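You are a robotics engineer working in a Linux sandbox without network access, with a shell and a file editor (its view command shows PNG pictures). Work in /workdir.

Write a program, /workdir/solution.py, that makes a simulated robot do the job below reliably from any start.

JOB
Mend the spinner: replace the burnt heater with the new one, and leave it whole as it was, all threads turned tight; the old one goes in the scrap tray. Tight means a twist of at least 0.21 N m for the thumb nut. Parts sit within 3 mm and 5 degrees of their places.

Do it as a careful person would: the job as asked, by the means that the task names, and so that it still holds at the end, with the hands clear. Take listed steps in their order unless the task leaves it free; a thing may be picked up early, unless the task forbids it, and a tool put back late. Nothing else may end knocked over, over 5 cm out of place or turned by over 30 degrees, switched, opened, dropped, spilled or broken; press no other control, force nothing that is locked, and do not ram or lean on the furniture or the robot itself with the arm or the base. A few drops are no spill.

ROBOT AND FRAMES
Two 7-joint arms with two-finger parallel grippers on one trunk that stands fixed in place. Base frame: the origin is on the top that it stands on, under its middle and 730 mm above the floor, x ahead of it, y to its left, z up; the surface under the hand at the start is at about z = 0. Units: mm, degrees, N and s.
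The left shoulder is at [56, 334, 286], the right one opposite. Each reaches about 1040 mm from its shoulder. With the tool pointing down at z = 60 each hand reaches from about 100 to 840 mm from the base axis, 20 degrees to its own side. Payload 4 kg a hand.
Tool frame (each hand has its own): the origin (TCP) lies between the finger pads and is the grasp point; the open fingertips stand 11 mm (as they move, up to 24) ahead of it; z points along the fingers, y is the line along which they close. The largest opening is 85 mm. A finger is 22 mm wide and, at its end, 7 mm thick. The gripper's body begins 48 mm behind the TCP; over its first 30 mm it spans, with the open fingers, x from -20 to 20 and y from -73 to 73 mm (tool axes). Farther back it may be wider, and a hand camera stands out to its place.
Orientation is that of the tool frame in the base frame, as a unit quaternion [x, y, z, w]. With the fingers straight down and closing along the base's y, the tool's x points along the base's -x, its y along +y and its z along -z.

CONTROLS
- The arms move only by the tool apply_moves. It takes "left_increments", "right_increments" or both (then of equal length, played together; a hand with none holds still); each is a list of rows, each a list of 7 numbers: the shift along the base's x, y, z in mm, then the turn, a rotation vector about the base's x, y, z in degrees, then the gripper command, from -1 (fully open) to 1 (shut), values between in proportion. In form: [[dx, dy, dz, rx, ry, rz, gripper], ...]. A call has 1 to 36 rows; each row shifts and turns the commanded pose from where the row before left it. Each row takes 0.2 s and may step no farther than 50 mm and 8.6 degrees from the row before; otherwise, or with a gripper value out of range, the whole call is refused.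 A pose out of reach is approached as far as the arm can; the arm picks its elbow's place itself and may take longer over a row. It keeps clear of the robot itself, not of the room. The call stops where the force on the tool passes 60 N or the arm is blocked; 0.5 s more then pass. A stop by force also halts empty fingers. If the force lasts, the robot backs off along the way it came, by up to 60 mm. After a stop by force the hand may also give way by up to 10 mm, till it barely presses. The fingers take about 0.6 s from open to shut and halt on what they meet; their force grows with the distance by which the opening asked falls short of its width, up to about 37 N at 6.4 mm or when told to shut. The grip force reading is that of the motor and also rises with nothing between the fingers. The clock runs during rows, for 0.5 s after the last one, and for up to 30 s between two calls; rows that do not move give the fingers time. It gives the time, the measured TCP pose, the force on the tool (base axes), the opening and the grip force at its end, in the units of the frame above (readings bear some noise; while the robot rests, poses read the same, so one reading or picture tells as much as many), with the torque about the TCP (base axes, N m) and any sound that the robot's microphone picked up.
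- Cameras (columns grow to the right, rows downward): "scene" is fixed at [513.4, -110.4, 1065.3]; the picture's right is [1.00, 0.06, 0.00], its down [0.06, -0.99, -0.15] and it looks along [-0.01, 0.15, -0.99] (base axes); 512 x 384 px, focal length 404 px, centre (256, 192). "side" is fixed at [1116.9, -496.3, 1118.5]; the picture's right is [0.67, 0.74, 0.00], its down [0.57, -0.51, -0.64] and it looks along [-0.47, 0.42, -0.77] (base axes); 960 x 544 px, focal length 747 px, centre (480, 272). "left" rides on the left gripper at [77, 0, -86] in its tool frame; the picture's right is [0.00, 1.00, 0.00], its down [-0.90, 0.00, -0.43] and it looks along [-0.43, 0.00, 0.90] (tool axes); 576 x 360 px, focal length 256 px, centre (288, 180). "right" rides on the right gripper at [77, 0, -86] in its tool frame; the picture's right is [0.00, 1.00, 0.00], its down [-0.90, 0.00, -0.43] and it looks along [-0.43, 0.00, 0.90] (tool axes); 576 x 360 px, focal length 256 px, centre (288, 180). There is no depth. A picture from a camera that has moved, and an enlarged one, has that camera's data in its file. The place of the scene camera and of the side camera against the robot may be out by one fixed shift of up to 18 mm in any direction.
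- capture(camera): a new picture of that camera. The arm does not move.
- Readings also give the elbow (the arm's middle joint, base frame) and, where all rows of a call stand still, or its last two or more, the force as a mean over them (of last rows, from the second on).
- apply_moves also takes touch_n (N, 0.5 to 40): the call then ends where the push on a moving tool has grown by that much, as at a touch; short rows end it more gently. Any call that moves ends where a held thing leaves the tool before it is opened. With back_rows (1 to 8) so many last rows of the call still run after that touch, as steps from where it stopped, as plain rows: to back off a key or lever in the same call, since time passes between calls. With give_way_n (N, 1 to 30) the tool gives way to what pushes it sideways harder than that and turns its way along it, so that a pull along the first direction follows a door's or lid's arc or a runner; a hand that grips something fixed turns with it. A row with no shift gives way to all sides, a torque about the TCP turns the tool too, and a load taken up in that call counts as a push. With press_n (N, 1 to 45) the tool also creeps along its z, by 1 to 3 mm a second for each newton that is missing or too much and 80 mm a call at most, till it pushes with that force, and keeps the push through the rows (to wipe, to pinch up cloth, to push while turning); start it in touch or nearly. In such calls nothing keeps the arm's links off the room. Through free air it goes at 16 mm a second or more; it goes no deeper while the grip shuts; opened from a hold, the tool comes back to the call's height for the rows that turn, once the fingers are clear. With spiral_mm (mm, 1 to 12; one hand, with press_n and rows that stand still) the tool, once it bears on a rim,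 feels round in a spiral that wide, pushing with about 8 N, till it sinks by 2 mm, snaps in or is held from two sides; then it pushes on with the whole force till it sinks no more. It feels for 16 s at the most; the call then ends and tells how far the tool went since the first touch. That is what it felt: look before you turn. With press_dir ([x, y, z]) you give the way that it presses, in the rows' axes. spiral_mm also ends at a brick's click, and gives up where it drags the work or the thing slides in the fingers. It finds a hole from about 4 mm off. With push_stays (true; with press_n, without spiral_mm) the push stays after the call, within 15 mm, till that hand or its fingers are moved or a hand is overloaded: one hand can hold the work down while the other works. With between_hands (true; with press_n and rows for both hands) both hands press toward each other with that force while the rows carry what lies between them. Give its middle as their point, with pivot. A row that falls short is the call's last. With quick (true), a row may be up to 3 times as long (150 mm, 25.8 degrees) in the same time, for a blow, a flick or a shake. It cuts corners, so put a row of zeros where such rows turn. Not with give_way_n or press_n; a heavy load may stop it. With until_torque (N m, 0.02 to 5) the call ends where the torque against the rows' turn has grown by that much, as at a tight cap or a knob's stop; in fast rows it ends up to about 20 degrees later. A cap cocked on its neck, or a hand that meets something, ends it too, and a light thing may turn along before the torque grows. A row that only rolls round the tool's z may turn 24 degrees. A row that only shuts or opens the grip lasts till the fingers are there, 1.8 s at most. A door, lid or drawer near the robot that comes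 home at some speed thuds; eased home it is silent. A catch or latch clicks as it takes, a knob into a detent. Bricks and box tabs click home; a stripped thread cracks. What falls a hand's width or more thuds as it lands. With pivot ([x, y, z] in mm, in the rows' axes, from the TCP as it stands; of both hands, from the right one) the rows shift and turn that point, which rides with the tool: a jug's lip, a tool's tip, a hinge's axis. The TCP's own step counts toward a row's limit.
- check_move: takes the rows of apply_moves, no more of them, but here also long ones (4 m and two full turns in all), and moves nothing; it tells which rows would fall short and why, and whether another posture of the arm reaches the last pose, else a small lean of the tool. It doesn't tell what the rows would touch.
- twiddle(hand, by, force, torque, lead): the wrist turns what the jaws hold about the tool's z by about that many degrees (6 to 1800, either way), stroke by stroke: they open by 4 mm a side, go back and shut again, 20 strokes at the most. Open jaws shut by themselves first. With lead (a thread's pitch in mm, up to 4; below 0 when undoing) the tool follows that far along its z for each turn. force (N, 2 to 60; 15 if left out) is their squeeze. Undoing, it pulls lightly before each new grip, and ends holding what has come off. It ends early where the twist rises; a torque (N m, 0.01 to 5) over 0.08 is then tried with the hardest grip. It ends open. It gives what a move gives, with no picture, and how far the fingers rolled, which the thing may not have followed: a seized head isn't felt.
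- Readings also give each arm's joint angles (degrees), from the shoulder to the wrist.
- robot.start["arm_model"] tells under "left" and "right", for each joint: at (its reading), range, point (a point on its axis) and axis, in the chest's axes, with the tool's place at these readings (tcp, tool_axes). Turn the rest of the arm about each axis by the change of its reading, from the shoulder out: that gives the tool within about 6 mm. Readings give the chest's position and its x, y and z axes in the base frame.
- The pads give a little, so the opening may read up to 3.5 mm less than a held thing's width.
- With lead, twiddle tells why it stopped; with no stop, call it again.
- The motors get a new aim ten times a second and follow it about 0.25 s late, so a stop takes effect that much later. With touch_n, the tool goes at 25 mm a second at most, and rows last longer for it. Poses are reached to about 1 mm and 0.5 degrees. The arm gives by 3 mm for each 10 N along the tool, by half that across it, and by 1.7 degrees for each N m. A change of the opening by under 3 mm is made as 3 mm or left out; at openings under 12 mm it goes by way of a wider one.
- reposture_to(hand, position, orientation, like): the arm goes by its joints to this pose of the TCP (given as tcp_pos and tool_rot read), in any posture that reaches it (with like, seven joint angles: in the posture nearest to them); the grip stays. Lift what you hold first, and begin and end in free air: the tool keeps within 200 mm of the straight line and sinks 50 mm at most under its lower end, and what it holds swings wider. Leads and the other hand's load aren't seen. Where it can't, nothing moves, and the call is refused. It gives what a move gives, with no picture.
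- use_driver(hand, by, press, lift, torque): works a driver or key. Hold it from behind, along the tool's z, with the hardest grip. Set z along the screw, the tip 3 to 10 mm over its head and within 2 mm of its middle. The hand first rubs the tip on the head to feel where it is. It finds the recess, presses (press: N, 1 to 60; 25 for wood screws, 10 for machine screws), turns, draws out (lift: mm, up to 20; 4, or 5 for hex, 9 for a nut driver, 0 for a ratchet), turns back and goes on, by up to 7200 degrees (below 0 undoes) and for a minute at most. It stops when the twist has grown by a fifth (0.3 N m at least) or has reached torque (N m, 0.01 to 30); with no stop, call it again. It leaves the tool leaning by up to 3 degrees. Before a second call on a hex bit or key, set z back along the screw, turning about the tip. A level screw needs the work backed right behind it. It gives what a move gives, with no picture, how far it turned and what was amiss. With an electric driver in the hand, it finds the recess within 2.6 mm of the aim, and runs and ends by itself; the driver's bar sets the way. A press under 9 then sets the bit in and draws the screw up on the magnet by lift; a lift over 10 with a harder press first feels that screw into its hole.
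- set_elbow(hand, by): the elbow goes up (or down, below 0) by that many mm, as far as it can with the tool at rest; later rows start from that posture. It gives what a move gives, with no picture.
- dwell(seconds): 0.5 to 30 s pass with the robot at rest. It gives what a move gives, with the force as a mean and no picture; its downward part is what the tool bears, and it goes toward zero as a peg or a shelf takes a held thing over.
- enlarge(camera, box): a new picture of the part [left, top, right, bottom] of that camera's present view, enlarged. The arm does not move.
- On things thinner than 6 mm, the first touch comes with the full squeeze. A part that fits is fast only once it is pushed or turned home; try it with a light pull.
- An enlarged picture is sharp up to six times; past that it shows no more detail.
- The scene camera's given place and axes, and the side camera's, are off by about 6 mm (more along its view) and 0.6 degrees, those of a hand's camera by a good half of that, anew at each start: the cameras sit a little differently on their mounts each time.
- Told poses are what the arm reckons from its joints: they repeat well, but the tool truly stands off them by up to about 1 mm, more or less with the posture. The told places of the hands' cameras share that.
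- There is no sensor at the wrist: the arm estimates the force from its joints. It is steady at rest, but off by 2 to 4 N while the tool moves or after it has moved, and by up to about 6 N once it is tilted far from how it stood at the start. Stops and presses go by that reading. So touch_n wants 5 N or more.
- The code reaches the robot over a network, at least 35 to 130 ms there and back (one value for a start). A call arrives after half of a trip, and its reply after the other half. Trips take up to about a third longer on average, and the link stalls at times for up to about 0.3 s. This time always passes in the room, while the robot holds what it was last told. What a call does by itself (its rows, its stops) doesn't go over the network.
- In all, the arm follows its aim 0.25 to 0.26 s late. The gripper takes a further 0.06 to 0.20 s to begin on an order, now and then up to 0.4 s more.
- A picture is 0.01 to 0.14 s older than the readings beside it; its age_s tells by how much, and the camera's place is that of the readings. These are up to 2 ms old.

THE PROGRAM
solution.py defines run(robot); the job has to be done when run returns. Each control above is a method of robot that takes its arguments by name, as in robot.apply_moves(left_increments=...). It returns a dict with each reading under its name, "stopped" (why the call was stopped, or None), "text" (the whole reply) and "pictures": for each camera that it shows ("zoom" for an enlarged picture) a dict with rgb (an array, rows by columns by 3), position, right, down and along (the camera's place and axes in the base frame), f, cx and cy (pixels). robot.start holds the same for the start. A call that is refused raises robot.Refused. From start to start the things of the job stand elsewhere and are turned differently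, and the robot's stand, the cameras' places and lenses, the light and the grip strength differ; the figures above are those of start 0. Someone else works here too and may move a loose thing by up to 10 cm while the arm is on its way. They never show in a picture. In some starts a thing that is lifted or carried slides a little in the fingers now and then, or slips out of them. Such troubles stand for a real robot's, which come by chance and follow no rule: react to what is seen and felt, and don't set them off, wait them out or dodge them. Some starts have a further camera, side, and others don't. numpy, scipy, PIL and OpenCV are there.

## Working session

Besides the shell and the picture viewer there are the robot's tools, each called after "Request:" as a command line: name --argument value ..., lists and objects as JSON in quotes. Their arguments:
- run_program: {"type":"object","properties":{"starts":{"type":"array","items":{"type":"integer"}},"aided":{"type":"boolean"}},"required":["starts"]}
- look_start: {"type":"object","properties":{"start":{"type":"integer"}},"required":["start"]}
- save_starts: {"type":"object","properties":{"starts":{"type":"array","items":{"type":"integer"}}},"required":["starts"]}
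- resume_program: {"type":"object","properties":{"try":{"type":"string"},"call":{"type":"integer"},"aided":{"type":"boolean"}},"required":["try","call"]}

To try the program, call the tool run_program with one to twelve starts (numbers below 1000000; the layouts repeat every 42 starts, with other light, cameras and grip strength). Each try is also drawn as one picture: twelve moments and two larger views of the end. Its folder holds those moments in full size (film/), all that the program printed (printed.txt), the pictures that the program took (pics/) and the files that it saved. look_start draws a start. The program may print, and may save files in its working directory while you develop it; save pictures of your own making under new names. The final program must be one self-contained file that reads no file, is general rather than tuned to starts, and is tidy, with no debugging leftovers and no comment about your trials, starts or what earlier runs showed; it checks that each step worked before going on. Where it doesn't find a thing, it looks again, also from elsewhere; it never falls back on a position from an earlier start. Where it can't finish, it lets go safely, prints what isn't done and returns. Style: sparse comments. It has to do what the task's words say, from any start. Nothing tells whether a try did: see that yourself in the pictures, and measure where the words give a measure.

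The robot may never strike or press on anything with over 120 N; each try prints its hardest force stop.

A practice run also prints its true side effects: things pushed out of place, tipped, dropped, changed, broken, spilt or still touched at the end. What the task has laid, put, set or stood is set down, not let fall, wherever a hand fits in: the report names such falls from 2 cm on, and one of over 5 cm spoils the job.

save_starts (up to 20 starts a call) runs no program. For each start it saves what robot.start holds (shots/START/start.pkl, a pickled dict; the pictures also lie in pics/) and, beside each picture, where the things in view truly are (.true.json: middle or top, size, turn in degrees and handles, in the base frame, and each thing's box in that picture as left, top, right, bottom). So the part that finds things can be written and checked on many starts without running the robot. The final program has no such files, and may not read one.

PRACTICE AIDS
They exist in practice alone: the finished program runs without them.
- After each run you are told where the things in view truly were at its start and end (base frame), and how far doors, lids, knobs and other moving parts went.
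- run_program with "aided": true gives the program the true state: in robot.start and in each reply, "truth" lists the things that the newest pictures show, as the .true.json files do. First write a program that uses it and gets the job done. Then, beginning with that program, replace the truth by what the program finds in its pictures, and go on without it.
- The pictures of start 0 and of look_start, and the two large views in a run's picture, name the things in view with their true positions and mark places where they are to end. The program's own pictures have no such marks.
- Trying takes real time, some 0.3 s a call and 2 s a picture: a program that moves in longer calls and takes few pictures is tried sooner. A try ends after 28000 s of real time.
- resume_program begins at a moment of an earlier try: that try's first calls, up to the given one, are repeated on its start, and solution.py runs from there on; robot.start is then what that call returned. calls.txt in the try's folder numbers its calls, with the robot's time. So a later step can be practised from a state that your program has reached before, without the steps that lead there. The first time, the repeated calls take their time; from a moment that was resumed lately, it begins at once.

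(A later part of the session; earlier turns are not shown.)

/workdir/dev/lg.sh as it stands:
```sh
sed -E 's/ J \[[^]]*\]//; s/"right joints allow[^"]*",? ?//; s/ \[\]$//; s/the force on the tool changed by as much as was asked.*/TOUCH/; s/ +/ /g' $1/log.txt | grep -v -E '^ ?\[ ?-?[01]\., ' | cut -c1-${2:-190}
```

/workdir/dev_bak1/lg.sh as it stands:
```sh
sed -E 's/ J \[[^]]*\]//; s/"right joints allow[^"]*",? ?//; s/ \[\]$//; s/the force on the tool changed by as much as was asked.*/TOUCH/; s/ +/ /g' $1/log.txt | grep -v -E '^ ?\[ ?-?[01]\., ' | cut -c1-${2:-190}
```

```bash
cd /workdir; sh dev/lg.sh runs/016_start6 170| awk '/> assemble new/,0' | grep -v -E '^ (pic|\. match)' | head -64; ls runs/016_start10/*hand* runs/016_start37/*{hand,scrap}* runs/016_start14/*hand* runs/016_start6/*meas* | tr '\n' ' ' | sed 's/runs\/016_start//g; s/.pkl//g'
```

```text
 > assemble new heater
 > pick new heater 0
 > locate new heater
 #138 t294 appl 1[0. 0. 0. 0. 0. 0.] g-1.00 -> [741.6, 63.7, 189.6] F [-2.0, -0.7, -1.7] Mz -0.22 w 85.3 0.1
 > measure new heater [193.9 103.6 30. ]
 #139 t298 appl 12[-452.2 10. -29.9 -15.3 12.2 42.8] g-1.00 -> [289.9, 73.8, 159.9] F [0.3, -0.9, -0.8] Mz 0.05 w 85.3 0.0
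 . fit_rings [188.3 99.8 29. ] tilt 0.6 seen 0.81
 #142 t300 appl 3[-101.3 25.8 0.1 0. 0. 0.6] g-1.00 -> [188.8, 99.4, 159.7] F [0.3, -0.8, -1.1] Mz 0.04 w 85.3 0.1
 #143 t305 appl 8[ -0.1 0.1 -78.9 0. 0. 0. ] g-1.00 {'touch_n': 12} -> [188.0, 100.4, 82.2] F [1.2, -1.1, -0.8] Mz 0.07 w 85.3 0.1
 . fit_rings [172.6 125.5 29.8] tilt 0.0 seen 0.81
 . triangulate [147.9 89.3 -50.6]
 < measure (None, 'TRUE', (([171., 126., 30.]), 0, 'age', 0))
 > see_machine
 #146 t307 appl 2[ 0. 0. 78.7 0. 0. 0. ] g-1.00 -> [188.3, 100.0, 160.6] F [-2.1, -1.9, -1.0] Mz 0.12 w 85.3 0.0
 #147 t310 appl 8[286.9 -82.1 -0.2 0. 0. 0. ] g-1.00 -> [474.4, 18.6, 160.8] F [0.2, -0.5, -0.7] Mz -0.01 w 85.3 0.0
 . fit_rings [475.3 17.7 0. ] tilt 0.0 seen 0.73
 < see_machine (([475.3, 17.7, 0. ]), '', 'TRUE', ([474., 19., 58.]))
 #150 t314 appl 8[-281. 85.5 69.8 0. 0. -0.6] g-1.00 -> [194.4, 102.8, 229.2] F [0.2, -0.7, -1.4] Mz 0.1 w 85.3 0.1
 > measure new heater [173.4 125.3 30. ]
 #153 t317 appl 3[ 76.3 -2.2 -69.8 0. 0. 3.2] g-1.00 -> [271.4, 100.9, 159.1] F [-1.6, -0.9, -1.3] Mz 0.0 w 85.3 0.0
 . fit_rings [172.4 125.6 29.4] tilt 0.5 seen 0.76
 #156 t320 appl 3[-98.2 24.5 0.2 0. 0. 0.1] g-1.00 -> [171.8, 125.4, 160.3] F [0.7, -1.5, -1.5] Mz 0.01 w 85.3 0.0
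 #157 t324 appl 8[ 0.2 0.1 -78.6 0. 0. 0. ] g-1.00 {'touch_n': 12} -> [171.8, 125.4, 81.1] F [0.0, -0.1, -1.7] Mz 0.07 w 85.3 0.1
 . fit_rings [172.7 125.4 29.7] tilt 0.9 seen 0.76
 . triangulate [172.9 125.7 30.3]
 . fit_rings [172.7 125.3 30. ] tilt 0.0 seen 0.71
 < measure ((([172.7, 125.3, 30. ]), 'tilt 0.0'), 'TRUE', (([171., 126., 30.]), 0, 'age', 0))
 < locate 
 #160 t326 appl 1[0. 0. 0. 0. 0. 0.] g-0.73 -> [171.9, 125.5, 81.4] F [0.1, 0.0, -1.6] Mz 0.06 w 73.2 0.0
 #161 t327 appl 1[ 0.4 -0.3 -11.4 0. 0. 0. ] g-0.73 -> [172.4, 125.9, 70.5] F [0.8, -1.1, -1.3] Mz 0.03 w 73.2 0.1
 #162 t330 appl 9[ 0. -0.1 -40.1 0. 0. 0. ] g-0.73 {'touch_n': 8} -> [173.0, 125.9, 31.3] F [-0.3, -1.8, 1.3] Mz -0.07 w 73.7 0.8
 > hold new heater [172.7 125.3 30. ]
 #163 t331 appl 1[0. 0. 0. 0. 0. 0.] g1.00 -> [171.3, 128.3, 35.5] F [-0.3, -0.9, 10.6] Mz -0.19 w 55.1 39.6
 < hold (True, (([-2.6, 0. , 5.5]), (0.40578124449818914)))
 #164 t333 appl 8[ 1.4 -3. 39.5 -0.2 -0.7 0. ] g1.00 {'touch_n': 14} -> [173.8, 122.1, 70.2] F [0.6, 1.1, -1.9] Mz -0.18 w 55.1 40.1
 #165 t336 appl 9[ -1.1 3.2 -40.2 0.2 0.7 0. ] g1.00 {'touch_n': 6} -> [172.6, 125.5, 36.7] F [0.9, -0.1, -1.0] Mz 0.05 w 55.1 39.6 ["stopped in row 9 (right hand): TOUCH
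 > release
 #166 t337 appl 1[0. 0. 0. 0.1 0.2 0. ] g-0.68 -> [173.3, 125.4, 36.8] F [1.8, -1.0, -2.0] Mz -0.01 w 72.4 0.1
 #167 t338 appl 3[ 0. 0. 45. 0. 0. 0.] g-0.68 -> [173.4, 125.7, 81.5] F [-0.3, -0.8, -1.2] Mz -0.06 w 72.4 0.0
 < release None
 #168 t339 appl 1[0. 0. 0. 0. 0. 0.] g-0.68 -> [173.3, 125.5, 81.0] F [-0.1, -1.2, -1.3] Mz -0.05 w 72.4 0.1
 > locate new heater
 #169 t340 appl 1[0. 0. 0. 0. 0. 0.] g-1.00 -> [173.8, 125.1, 81.2] F [-0.3, -1.4, -0.8] Mz -0.02 w 85.3 0.1
 > measure new heater [172. 122.9 31.2]
 #170 t341 appl 2[ 0. 0. 78.3 0. 0. 0. ] g-1.00 -> [172.9, 125.3, 160.1] F [0.3, 0.0, -1.9] Mz 0.03 w 85.3 0.0
 #171 t342 appl 3[ 96.3 -26.5 0. 0. 0. -0.2] g-1.00 -> [270.3, 98.7, 160.1] F [0.5, -0.9, -1.8] Mz 0.06 w 85.3 0.1
 !!MOVED spares tray [189. 104. 11.] [194. 103. 11.]
 . fit_rings [170. 126.5 29.1] tilt 0.5 seen 0.78
 #174 t345 appl 3[-99.4 27.6 0. 0. 0. 0.3] g-1.00 -> [169.6, 126.4, 160.0] F [1.0, -1.0, -1.5] Mz 0.04 w 85.3 0.0
 #175 t348 appl 8[ 0.1 0. -78.9 0. 0. 0. ] g-1.00 {'touch_n': 12} -> [170.5, 126.5, 80.3] F [-0.1, -0.4, -1.3] Mz 0.16 w 85.3 0.1
 . fit_rings [170.7 126. 29.6] tilt 0.8 seen 0.78
 . triangulate [170.9 126.8 30.9]
 . fit_rings [170.6 126.1 30. ] tilt 0.0 seen 0.69
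 < measure ((([170.6, 126.1, 30. ]), 'tilt 0.0'), 'TRUE', (([169., 126., 30.]), 0, 'age', 0))
 < locate 
 #178 t351 appl 1[0. 0. 0. 0. 0. 0.] g-0.73 -> [170.6, 126.5, 80.7] F [-0.1, -0.4, -1.3] Mz 0.16 w 74.5 0.1
 #179 t352 appl 1[ 0.5 -0.4 -10.9 0. 0. -0.1] g-0.73 -> [170.6, 126.1, 70.1] F [0.9, -0.7, 0.1] Mz 0.1 w 74.5 0.0
 #180 t354 appl 9[ 0. 0. -40. 0. 0. 0.] g-0.73 {'touch_n': 8} -> [170.8, 126.1, 36.8] F [2.0, 0.3, 2.2] Mz -0.07 w 74.5 0.6 ["stopped in row 9 (right hand): TOUCH
 #181 t355 appl 2[ 0. 0. 43.2 -0.1 -0.3 0. ] g-0.73 -> [170.6, 125.5, 79.3] F [0.9, -1.3, -2.1] Mz -0.06 w 74.5 0.0
 > locate new heater
 #182 t356 appl 1[0. 0. 0. 0. 0. 0.] g-1.00 -> [170.5, 125.6, 79.4] F [0.8, -1.2, -1.9] Mz -0.05 w 85.3 0.0
 > measure new heater [170.6 126.1 30. ]
 #183 t358 appl 3[ 0. 0. 80.2 0. 0. 0. ] g-1.00 -> [170.6, 126.0, 160.3] F [-0.3, -0.8, -0.3] Mz 0.06 w 85.3 0.0
 #184 t359 appl 3[ 97.1 -23.5 -0.1 0.1 0. 0.3] g-1.00 -> [268.6, 101.9, 159.5] F [-0.4, -1.1, -1.0] Mz -0.05 w 85.3 0.0
10/p015_see_in_hand 10/p019_see_in_hand 10/p024_see_in_hand 10/p026_see_in_hand 10/p028_see_in_hand 10/p030_see_in_hand 10/p032_see_in_hand 10/p034_see_in_hand 10/p035_see_in_hand 14/p015_see_in_hand 14/p019_see_in_hand 14/p023_see_in_hand 14/p028_see_in_hand 14/p030_see_in_hand 14/p032_see_in_hand 14/p034_see_in_hand 14/p035_see_in_hand 14/p039_see_in_hand 14/p045_see_in_hand 14/p047_see_in_hand 14/p055_see_in_hand 37/p015_see_in_hand 37/p019_see_in_hand 37/p022_see_scrap 37/p023_see_scrap 37/p024_see_scrap 37/p025_see_scrap 37/p026_see_scrap 37/p027_see_scrap 37/p028_see_scrap 37/p029_see_in_hand 6/p016_measure 6/p017_measure 6/p020_measure 6/p021_measure 6/p025_measure 6/p026_measure 6/p029_measure 6/p030_measure 6/p031_measure 6/p032_measure 6/p033_measure 6/p034_measure 6/p035_measure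 6/p036_measure 6/p037_measure 6/p038_measure 
```

```bash
cd /workdir && cat dev/p1_vision.py
```

```text
"""Replaces the burnt heater of the floss maker's spinner, working with the right arm and its camera."""
from dataclasses import dataclass

import cv2
import numpy as np
from scipy.optimize import least_squares
from scipy.signal import fftconvolve
from scipy.spatial.transform import Rotation as Rot

UP = np.array([0.0, 0.0, 1.0])
LEVEL = Rot.identity()
DOWN = Rot.from_quat([0, 1, 0, 0])

# Lengths in mm. A ring is a circular edge: (radius, height).
BOWL = [(119.4, 58.0), (131.0, 88.2)]
STACK = [(13.15, 122.0), (3.3, 122.0), (29.0, 87.9)]
BOWL_FLOOR, SPINDLE_TOP, THREAD_LENGTH, PITCH = 49.0, 115.0, 6.0, 1.0
TRAY_FLOOR, TRAY_RIM, TRAY_SIZE = 4.0, 20.0, np.array([130.0, 150.0])
TABLE_MIDDLE = np.array([450.0, -50.0, 0.0])
CAMERA = np.array([77.0, 0.0, -87.0])
CAMERA_AXES = np.array([[0, 1, 0], [-0.9021, 0, -0.4315], [-0.4315, 0, 0.9021]])
CLEAR = 160.0
STROKE = 300.0

# Colours as ranges of hue (degrees), saturation and value.
TRAY_RED = (-16, 12), (70, 255), (35, 255)
TRAY_GREEN = (95, 155), (70, 255), (35, 255)
LID_RED = (-10, 24), (90, 255), (35, 255)
BRASS = (28, 62), (100, 255), (40, 255)
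SOOT = (0, 360), (0, 255), (0, 60)
STEEL = (0, 360), (0, 110), (60, 255)


@dataclass(eq=False)
class Part:
    """A round part. Its place is the middle of its top, and its rings count from there."""
    name: str
    height: float
    width: float
    rings: list
    colour: tuple
    seat: float
    grasp: float
    place: np.ndarray = None

    @property
    def radius(self):
        return max(r for r, _ in self.rings)


class Trouble(Exception):
    pass


class Slipped(Trouble):
    pass


def wrap(angle):
    return (angle + 180) % 360 - 180


def heading(angle):
    return np.array([np.cos(np.radians(angle)), np.sin(np.radians(angle)), 0.0])


def at_height(point, z):
    return np.array([point[0], point[1], z], float)


def apart(a, b):
    return np.hypot(a[0] - b[0], a[1] - b[1])


def attitude(yaw, pitch=0.0):
    """The tool pointing down, turned about the vertical and then about the line on which the jaws close."""
    return Rot.from_euler("z", yaw, degrees=True) * DOWN * Rot.from_euler("y", pitch, degrees=True)


TILTS = [Rot.from_rotvec(tilt * heading(a), degrees=True) for tilt in (12, 24, 36) for a in range(0, 360, 30)]


def tilt_of(turn):
    return np.degrees(np.arccos(np.clip(turn.apply(UP)[2], -1, 1)))


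def has_colour(rgb, colour):
    (h0, h1), (s0, s1), (v0, v1) = colour
    h, s, v = cv2.cvtColor(rgb, cv2.COLOR_RGB2HSV).astype(int).transpose(2, 0, 1)
    return ((2 * h - h0) % 360 <= h1 - h0) & (s >= s0) & (s <= s1) & (v >= v0) & (v <= v1)


class View:
    """A picture and its camera. The mount corrects the told pose: a shift and a turn in the camera's axes."""

    def __init__(self, picture, mount=np.zeros(6), shift=np.zeros(3)):
        self.rgb = np.ascontiguousarray(picture["rgb"], np.uint8)
        self.lab = cv2.cvtColor(self.rgb, cv2.COLOR_RGB2LAB).astype(np.float32)
        self.told_place = np.array(picture["position"], float)
        self.told_axes = np.array([picture[k] for k in ("right", "down", "along")], float)
        self.f, self.centre = picture["f"], np.array([picture["cx"], picture["cy"]]) - 0.5
        self.correct(mount, shift)

    def correct(self, mount, shift):
        self.place = self.told_place + mount[:3] @ self.told_axes - shift
        self.axes = Rot.from_rotvec(mount[3:], degrees=True).as_matrix() @ self.told_axes
        self.tool_rot = Rot.from_matrix(self.told_axes.T @ CAMERA_AXES)
        self.tool_pos = self.told_place - self.tool_rot.apply(CAMERA) - shift

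    def project(self, points):
        c = (points - self.place) @ self.axes.T
        return self.f * c[..., :2] / np.maximum(c[..., 2:], 1.0) + self.centre

    def pixel_size(self, point):
        return max((point - self.place) @ self.axes[2], 30.0) / self.f

    def sample(self, image, uv):
        u, v = np.clip(uv, -9, 9999).astype(np.float32).transpose(2, 0, 1)
        inside = (u > 1) & (v > 1) & (u < image.shape[1] - 2) & (v < image.shape[0] - 2)
        return cv2.remap(image, u, v, cv2.INTER_LINEAR, borderMode=cv2.BORDER_REPLICATE), inside

    def plan(self, image, middle, cells, step, turn=LEVEL):
        """The picture laid out on a plane through middle; the first index runs along the plane's x."""
        k = np.arange(-cells, cells + 1) * step
        x, y, _ = turn.as_matrix().T
        blur = max(0.5 * step / self.pixel_size(middle), 0.5)
        grid = middle + k[:, None, None] * x + k[:, None] * y
        return self.sample(cv2.GaussianBlur(image, (0, 0), blur), self.project(grid))


def match_rings(view, rings, guess, reach, turn=LEVEL, colour=None):
    """Where, within reach of guess and in its plane, the picture's edges follow the rings best, and how well."""
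    step = max(max(r for r, _ in rings) / 45, 0.6, reach / 250)
    n = int(reach / step) + 1
    score, tint = 0, 1
    for radius, height in rings:
        m = int(radius / step) + 3
        k = np.arange(-m, m + 1)
        w = (k[:, None] + 1j * k) * step
        middle = guess + turn.apply(height * UP)
        plan, inside = view.plan(view.lab, middle, n + m, step, turn)
        g = cv2.Sobel(plan, -1, 0, 1) + 1j * cv2.Sobel(plan, -1, 1, 0)
        field = (g * g).sum(-1) / ((abs(g) ** 2).sum(-1) + 25.0 ** 2) * inside
        band = np.exp(-((abs(w) - radius) / step) ** 2)
        score = score + fftconvolve(field, band / band.sum() * np.exp(-2j * np.angle(w)), "valid").real
        if colour and radius == rings[0][0]:
            face = (abs(w) < radius - 0.5) & (abs(w) > rings[1][0] + 0.5)
            painted = has_colour(view.plan(view.rgb, middle, n + m, step, turn)[0], colour)
            tint = 0.3 + 0.7 * fftconvolve(painted, face / face.sum(), "valid")
    score = score * tint / len(rings)
    i, j = np.unravel_index(score.argmax(), score.shape)
    return guess + turn.apply([i - n, j - n, 0]) * step, score[i, j]


def match_pose(view, rings, guess, reach, heights, turns=(LEVEL,), colour=None):
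    """The best match over several heights above guess and several tilts: its place, score and tilt."""
    return max(((*match_rings(view, rings, guess + h * UP, reach, turn, colour), turn)
                for h in heights for turn in turns), key=lambda found: found[1])


def ring_points(rings, place, turn, phase=0.0):
    a = np.arange(72) * np.pi / 36 + phase
    return place + turn.apply(np.vstack([np.c_[r * np.cos(a), r * np.sin(a), np.full(len(a), h)] for r, h in rings]))


def find_edges(view, rings, place, turn, window):
    """For each point of the rings: the nearest clear edge, the direction across it, and a weight."""
    size = view.pixel_size(place + turn.apply(rings[0][1] * UP))
    uv = view.project(ring_points(rings, place, turn))
    along = view.project(ring_points(rings, place, turn, 0.01)) - uv
    along /= np.linalg.norm(along, axis=1, keepdims=True) + 1e-9
    across = along[:, ::-1] * [1, -1]
    half = max(window / size, 2.0)
    s = np.arange(-np.ceil(2 * half) - 2, np.ceil(2 * half) + 3) / 2
    strips = [view.sample(view.lab, (uv + t * along)[:, None] + s[:, None] * across[:, None]) for t in (-1.5, 0, 1.5)]
    profile = sum(p for p, _ in strips) / 3
    slope = np.linalg.norm(profile[:, 3:] - profile[:, :-3], axis=-1)
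    s = (s[3:] + s[:-3]) / 2
    peak = np.zeros_like(slope)
    peak[:, 1:-1] = (slope[:, 1:-1] >= slope[:, :-2]) & (slope[:, 1:-1] >= slope[:, 2:])
    merit = peak * np.sqrt(slope) * np.exp(-0.5 * (s / half) ** 2)
    i = np.clip(merit.argmax(1), 1, len(s) - 2)
    a, b, c = (slope[np.arange(len(i)), i + k] for k in (-1, 0, 1))
    offset = s[i] + 0.25 * np.clip((a - c) / np.minimum(a - 2 * b + c, -1e-6), -1, 1)
    weight = (merit.max(1) > 0) * strips[1][1].all(1) * np.clip(b / 4 - 1, 0, 1)
    return uv + offset[:, None] * across, across * size, weight


def misfit(view, rings, place, turn, edges):
    points, across, weight = edges
    return ((view.project(ring_points(rings, place, turn)) - points) * across).sum(1) * weight


def fit_rings(view, rings, place, turn=LEVEL, free=2, windows=(2.0, 1.0, 0.5)):
    """Refines the first free ones of x, y, z and the two tilts; also gives the share of the rings that was seen."""
    def pose(values):
        p = np.r_[values, np.zeros(6 - free)]
        return place + p[:3], Rot.from_rotvec(p[3:], degrees=True) * turn

    values = np.zeros(free)
    slack = max(0.3, 0.6 * view.pixel_size(place + rings[0][1] * UP))
    for window in windows:
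        edges = find_edges(view, rings, *pose(values), window)
        values = least_squares(lambda v: np.r_[misfit(view, rings, *pose(v), edges), 0.03 * v], values,
                               loss="cauchy", f_scale=max(slack, window / 3), max_nfev=20).x
    seen = (edges[2] > 0.5) & (abs(misfit(view, rings, *pose(values), edges)) < slack)
    return *pose(values), seen.mean()


def fit_in_depth(view, rings, guess, reach, heights):
    """The best fit of level rings whose height is uncertain: the place and the share that was seen."""
    starts = [match_rings(view, rings, guess + h * UP, reach)[0] for h in heights]
    fits = [fit_rings(view, rings, start, free=3, windows=(3, 1.5, 0.8)) for start in starts]
    place, _, seen = max(fits, key=lambda fit: fit[2])
    return place, seen


def triangulate(sights):
    """The point nearest to the lines from the cameras through the places that they saw."""
    across = [np.eye(3) - np.outer(d, d) / (d @ d) for d in (place - view.place for view, place, _ in sights)]
    return np.linalg.solve(sum(across), sum(a @ place for a, (_, place, _) in zip(across, sights)))


def find_tray(view, colour, guess, reach):
    """The middle of the floor of the tray of that colour near guess, and how much it is shaped like a tray."""
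    step = max(reach / 250, 1.5)
    n = int(reach / step)
    plan, inside = view.plan(view.rgb, at_height(guess, TRAY_RIM), n, step)
    mask = cv2.morphologyEx((has_colour(plan, colour) & inside).astype(np.uint8), cv2.MORPH_CLOSE, np.ones((3, 3)))
    best = guess, 0.0
    for outline in cv2.findContours(mask, cv2.RETR_EXTERNAL, cv2.CHAIN_APPROX_SIMPLE)[0]:
        (j, i), sides, _ = cv2.minAreaRect(outline)
        sides = np.maximum(np.sort(sides) * step, 1)
        filled = cv2.contourArea(cv2.convexHull(outline)) * step ** 2 / sides.prod()
        score = filled * np.minimum(sides / TRAY_SIZE, TRAY_SIZE / sides).prod()
        if score > best[1]:
            best = at_height(guess[:2] + (np.array([i, j]) - n) * step, TRAY_FLOOR), score
    return best


def calibrate(sights, shift):
    """The camera's mount, the spindle's place and the worst disagreement, from (view, rings, place) of the machine."""
    def errors(x):
        for view, _, _ in sights:
            view.correct(x[:6], shift)
        misses = [misfit(v, rings, at_height(x[6:], 0), LEVEL, e) for (v, rings, _), e in zip(sights, edges)]
        return np.concatenate([*misses, x[:3] * 0.1, x[3:6] * 0.7])

    edges = [find_edges(view, rings, place, LEVEL, 1.0) for view, rings, place in sights]
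    x = np.r_[np.zeros(6), np.mean([place[:2] for _, _, place in sights], axis=0)]
    for scale, window in ((4.0, None), (1.0, 2.0), (0.5, 0.8), (0.25, None)):
        x = least_squares(errors, x, loss="cauchy", f_scale=scale, x_scale="jac", max_nfev=30).x
        errors(x)
        if window:
            edges = [find_edges(view, rings, at_height(x[6:], 0), LEVEL, window) for view, rings, _ in sights]
    spindle = at_height(x[6:], 0)
    again = [fit_rings(view, rings, spindle) for view, rings, _ in sights]
    return x[:6], spindle, max(apart(place, spindle) if seen > 0.3 else np.inf for place, _, seen in again)
```

```bash
cd /workdir && cat dev/p2_arm.py && cat dev/hooks.py && cat dev/build.sh
```

```text
class Arm:
    """Keeps the commanded pose of one arm, so that it can be sent to places rather than by steps."""

    def __init__(self, robot, hand):
        self.robot, self.hand, self.reading = robot, hand, robot.start
        self.shoulder = at_height(robot.start["arm_model"][hand]["point"][0], robot.start["chest position"][2])
        self.grip = 1 - min(self.read("gripper_width"), 85) / 42.5
        self.holding = False
        self.sync()

    def read(self, name):
        return np.array(self.reading[f"{self.hand}_{name}"], float)

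    def sync(self):
        self.pos, self.rot = self.read("tcp_pos"), Rot.from_quat(self.read("tool_rot"))
        x, y, z = self.rot.as_matrix().T
        joints = self.read("joint angles")
        rough = self.facing(self.pos, joints[6])
        self.yaw = rough + wrap(np.degrees(np.arctan2(-y[0], y[1])) - rough)
        self.pitch = np.degrees(np.arctan2(x[2], -z[2]))

    def bearing(self, point):
        return np.degrees(np.arctan2(point[1] - self.shoulder[1], point[0] - self.shoulder[0]))

    def facing(self, point, wrist=0.0):
        """The yaw at that point with the last joint at about wrist; at 0 the camera is on the far side."""
        return self.bearing(point) - 180 + wrist

    def pitch_for(self, *points):
        """The least pitch that brings the wrist within the arm's reach at all these points."""
        for pitch in sorted(range(-24, 45, 2), key=abs):
            s, c = 309 * np.sin(np.radians(pitch)), 309 * np.cos(np.radians(pitch))
            if all(255 < np.hypot(apart(p, self.shoulder) - s, p[2] + c - self.shoulder[2]) < 712 for p in points):
                return pitch
        return 44 if apart(points[0], self.shoulder) > 500 else 0

    def move(self, pos=None, yaw=None, pitch=None, step=40.0, turn=8.4, **how):
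        """Goes there in a straight line; False if it was stopped or fell short."""
        start = np.r_[self.pos, self.yaw, self.pitch]
        goal = np.r_[self.pos if pos is None else pos, self.yaw if yaw is None else yaw,
                     self.pitch if pitch is None else pitch]
        way = goal - start
        count = int(np.ceil(max(1, np.linalg.norm(way[:3]) / step, np.hypot(*way[3:]) / turn)))
        for first in range(0, count, 36):
            rows = []
            for k in range(first, min(first + 36, count)):
                aim = start + way * (k + 1) / count
                # Rows count in tenths, so each one makes up for the rounding of the one before.
                shift = np.round(aim[:3] - self.pos, 1)
                spin = (attitude(*aim[3:]) * self.rot.inv()).as_rotvec(degrees=True)
                spin = np.round(spin * min(1, 8.5 / (np.linalg.norm(spin) + 1e-9)), 1)
                self.pos, self.rot = self.pos + shift, Rot.from_rotvec(spin, degrees=True) * self.rot
                rows.append([*shift.tolist(), *spin.tolist(), float(self.grip)])
            self.yaw, self.pitch = aim[3:]
            self.reading = self.robot.apply_moves(**{f"{self.hand}_increments": rows}, **how)
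            miss = self.read("tcp_pos") - self.pos
            askew = np.degrees((Rot.from_quat(self.read("tool_rot")) * self.rot.inv()).magnitude())
            if self.reading["stopped"] or "press_n" in how or np.linalg.norm(miss) > 4 or askew > 3:
                self.sync()
                return False
            if np.linalg.norm(self.read("contact_force")) < 5 and way.any():
                self.pos = self.pos + 0.25 * miss
        return True

    def jaws(self, width):
        self.grip = float(np.clip(1 - width / 42.5, -1, 1))
        self.move()
        return float(self.read("gripper_width"))

    def settle(self):
        self.reading = self.robot.dwell(seconds=0.5)

    def stand_over(self, point):
        """Goes there with the elbow up and the last joint in the middle of its range."""
        self.reading = self.robot.reposture_to(
            hand=self.hand, position=point.tolist(), orientation=attitude(self.facing(point)).as_quat().tolist(),
            like=[float(self.bearing(point)), 30, 0, 70, 0, 80, 0])
        self.sync()


# ---- dev hooks
import pickle, time, traceback, functools
np.set_printoptions(precision=1, suppress=True, linewidth=220)
_f = open('log.txt', 'w'); _T = {}; _n = [0, 0]; _depth = [0]; _stack = []
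def LOG(*a): print(' ' * _depth[0], *a, file=_f, flush=True)
_NAMES = {'thumb nut': 'thumb nut', 'lid': 'spinner lid', 'burnt heater': 'burnt heater', 'new heater': 'new heater'}
class Proxy:
    def __init__(self, robot): self.r = robot; self.start = robot.start; self.Refused = robot.Refused; self.t = 0; self.note(robot.start)
    def note(self, r):
        for t in r.get('truth') or []:
            c = np.array(t.get('centre', t.get('top'))); o = _T.get(t['name'])
            if o is not None and t['name'] not in _NAMES.values() and np.linalg.norm(c[:2] - o['c'][:2]) > 3: LOG('!!MOVED', t['name'], o['c'], c)
            _T[t['name']] = dict(t, c=c, n=_n[1])
    def __getattr__(self, name):
        def call(**k):
            r = getattr(self.r, name)(**k); _n[0] += 1
            if name in ('capture', 'enlarge'):
                _n[1] += 1; self.note(r); p = dict(list(r['pictures'].values())[0])
                p['rgb'] = np.asarray(p['rgb']); J = _job[0]
                pickle.dump(dict(pic=p, truth=r.get('truth'), mount=J.mount, shift=J.shift, machine=J.machine, stack=list(_stack), held=J.held and J.held.name, in_hand=J.in_hand), open('p%03d_%s.pkl' % (_n[1], _stack[-1] if _stack else ''), 'wb'))
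                LOG('pic', _n[1], k)
            elif name != 'dwell':
                extra = [l[:150] for l in r['text'].split('\n') if not l.startswith(('left_', 'chest', 'right_', 't:'))]
                rows = k.get('right_increments'); self.t = r['t']
                LOG('#%d t%.0f' % (_n[0], r['t']), name[:4], '' if not rows else '%d%s g%.2f' % (len(rows), np.sum(rows, 0)[:6], rows[-1][6]), {a: b for a, b in k.items() if 'incr' not in a} or '', '->', r['right_tcp_pos'], 'F', r['right_contact_force'], 'Mz', r['right_moment'][2], 'w', r['right_gripper_width'], r['right_grasp_force'], 'J', np.round(r['right_joint angles']).astype(int), extra or '')
            return r
        return call
_job = [None]
def _truth(part):
    t = _T.get(_NAMES[part.name])
    return None if t is None else (t['c'] + [0, 0, part.height / 2], t.get('tilt'), 'age', _n[1] - t['n'])
def _wrap(name):
    f = getattr(Job, name)
    def g(self, *a, **k):
        _job[0] = self; LOG('>', name, *[getattr(x, 'name', getattr(x, '__name__', x if not isinstance(x, list) else '')) for x in a]); _depth[0] += 1; _stack.append(name)
        try: r = f(self, *a, **k)
        except BaseException as e:
            LOG('!!EXC', name, repr(e)); raise
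        finally: _depth[0] -= 1; _stack.pop()
        s = ''
        if name == 'measure': s = (None if r is None else (r[0], 'tilt %.1f' % tilt_of(r[1])), 'TRUE', _truth(a[0]))
        elif name in ('see_machine', 'calibrate_camera', 'find_machine'): s = (self.machine, self.mount if name[0] == 'c' else '', 'TRUE', _T.get('hire floss maker', {}).get('c'))
        elif name == 'see_scrap': s = (self.scrap, 'TRUE', _T.get('scrap tray', {}).get('c'))
        elif name == 'see_in_hand':
            t = _truth(self.held); s = (r, self.in_hand[0], '%.1f' % self.in_hand[1], 'TRUE', t and (self.arm.rot.inv().apply(t[0] - self.arm.read('tcp_pos')), t[1:]))
        elif name == 'hold': s = (r, self.in_hand)
        elif not isinstance(r, (list, View, Rot)): s = r
        LOG('<', name, str(s).replace('array', '').replace('np.float64', ''))
        return r
    setattr(Job, name, g)
for _k in [k for k, v in vars(Job).items() if callable(v) and k not in ('__init__', 'snap', 'sweep', 'step', 'go', 'approach', 'resting_heights', 'pose_for', 'height_over', 'parking', 'room_views', 'candidates', 'retry', 'grip_nut', 'sight')]: _wrap(_k)
_q = [0]
def _wrapf(name, fmt):
    f = globals()[name]
    def g(*a, **k):
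        _q[0] += 1
        try: r = f(*a, **k)
        finally: _q[0] -= 1
        if not _q[0]: LOG('.', name, fmt(r))
        return r
    globals()[name] = g
_mr = match_rings
def match_pose(view, rings, guess, reach, heights, turns=(LEVEL,), colour=None):
    r = max(((*_mr(view, rings, guess + h * UP, reach, turn, colour), turn) for h in heights for turn in turns), key=lambda found: found[1])
    LOG('. match_pose', len(heights) * len(turns), '%s %.2f tilt %.0f' % (r[0], r[1], tilt_of(r[2]))); return r
_wrapf('triangulate', str); _wrapf('fit_in_depth', lambda r: '%s seen %.2f' % r); _wrapf('match_rings', lambda r: '%s %.2f' % (r[0], r[1])); _wrapf('fit_rings', lambda r: '%s tilt %.1f seen %.2f' % (r[0], tilt_of(r[1]), r[2])); _wrapf('find_tray', lambda r: '%s %.2f' % r); _wrapf('calibrate', lambda r: 'worst %.2f' % r[2])
_run = run
def run(robot):
    try: _run(Proxy(robot))
    except Exception:
        LOG('!!CRASH', traceback.format_exc()); raise
cd /workdir; cat dev/p1_vision.py dev/p2_arm.py dev/p3_job.py > dev/main.py
if [ "$1" = final ]; then cp dev/main.py solution.py; else cat dev/main.py dev/hooks.py > solution.py; fi
python3 -m py_compile solution.py && wc -l dev/main.py
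```

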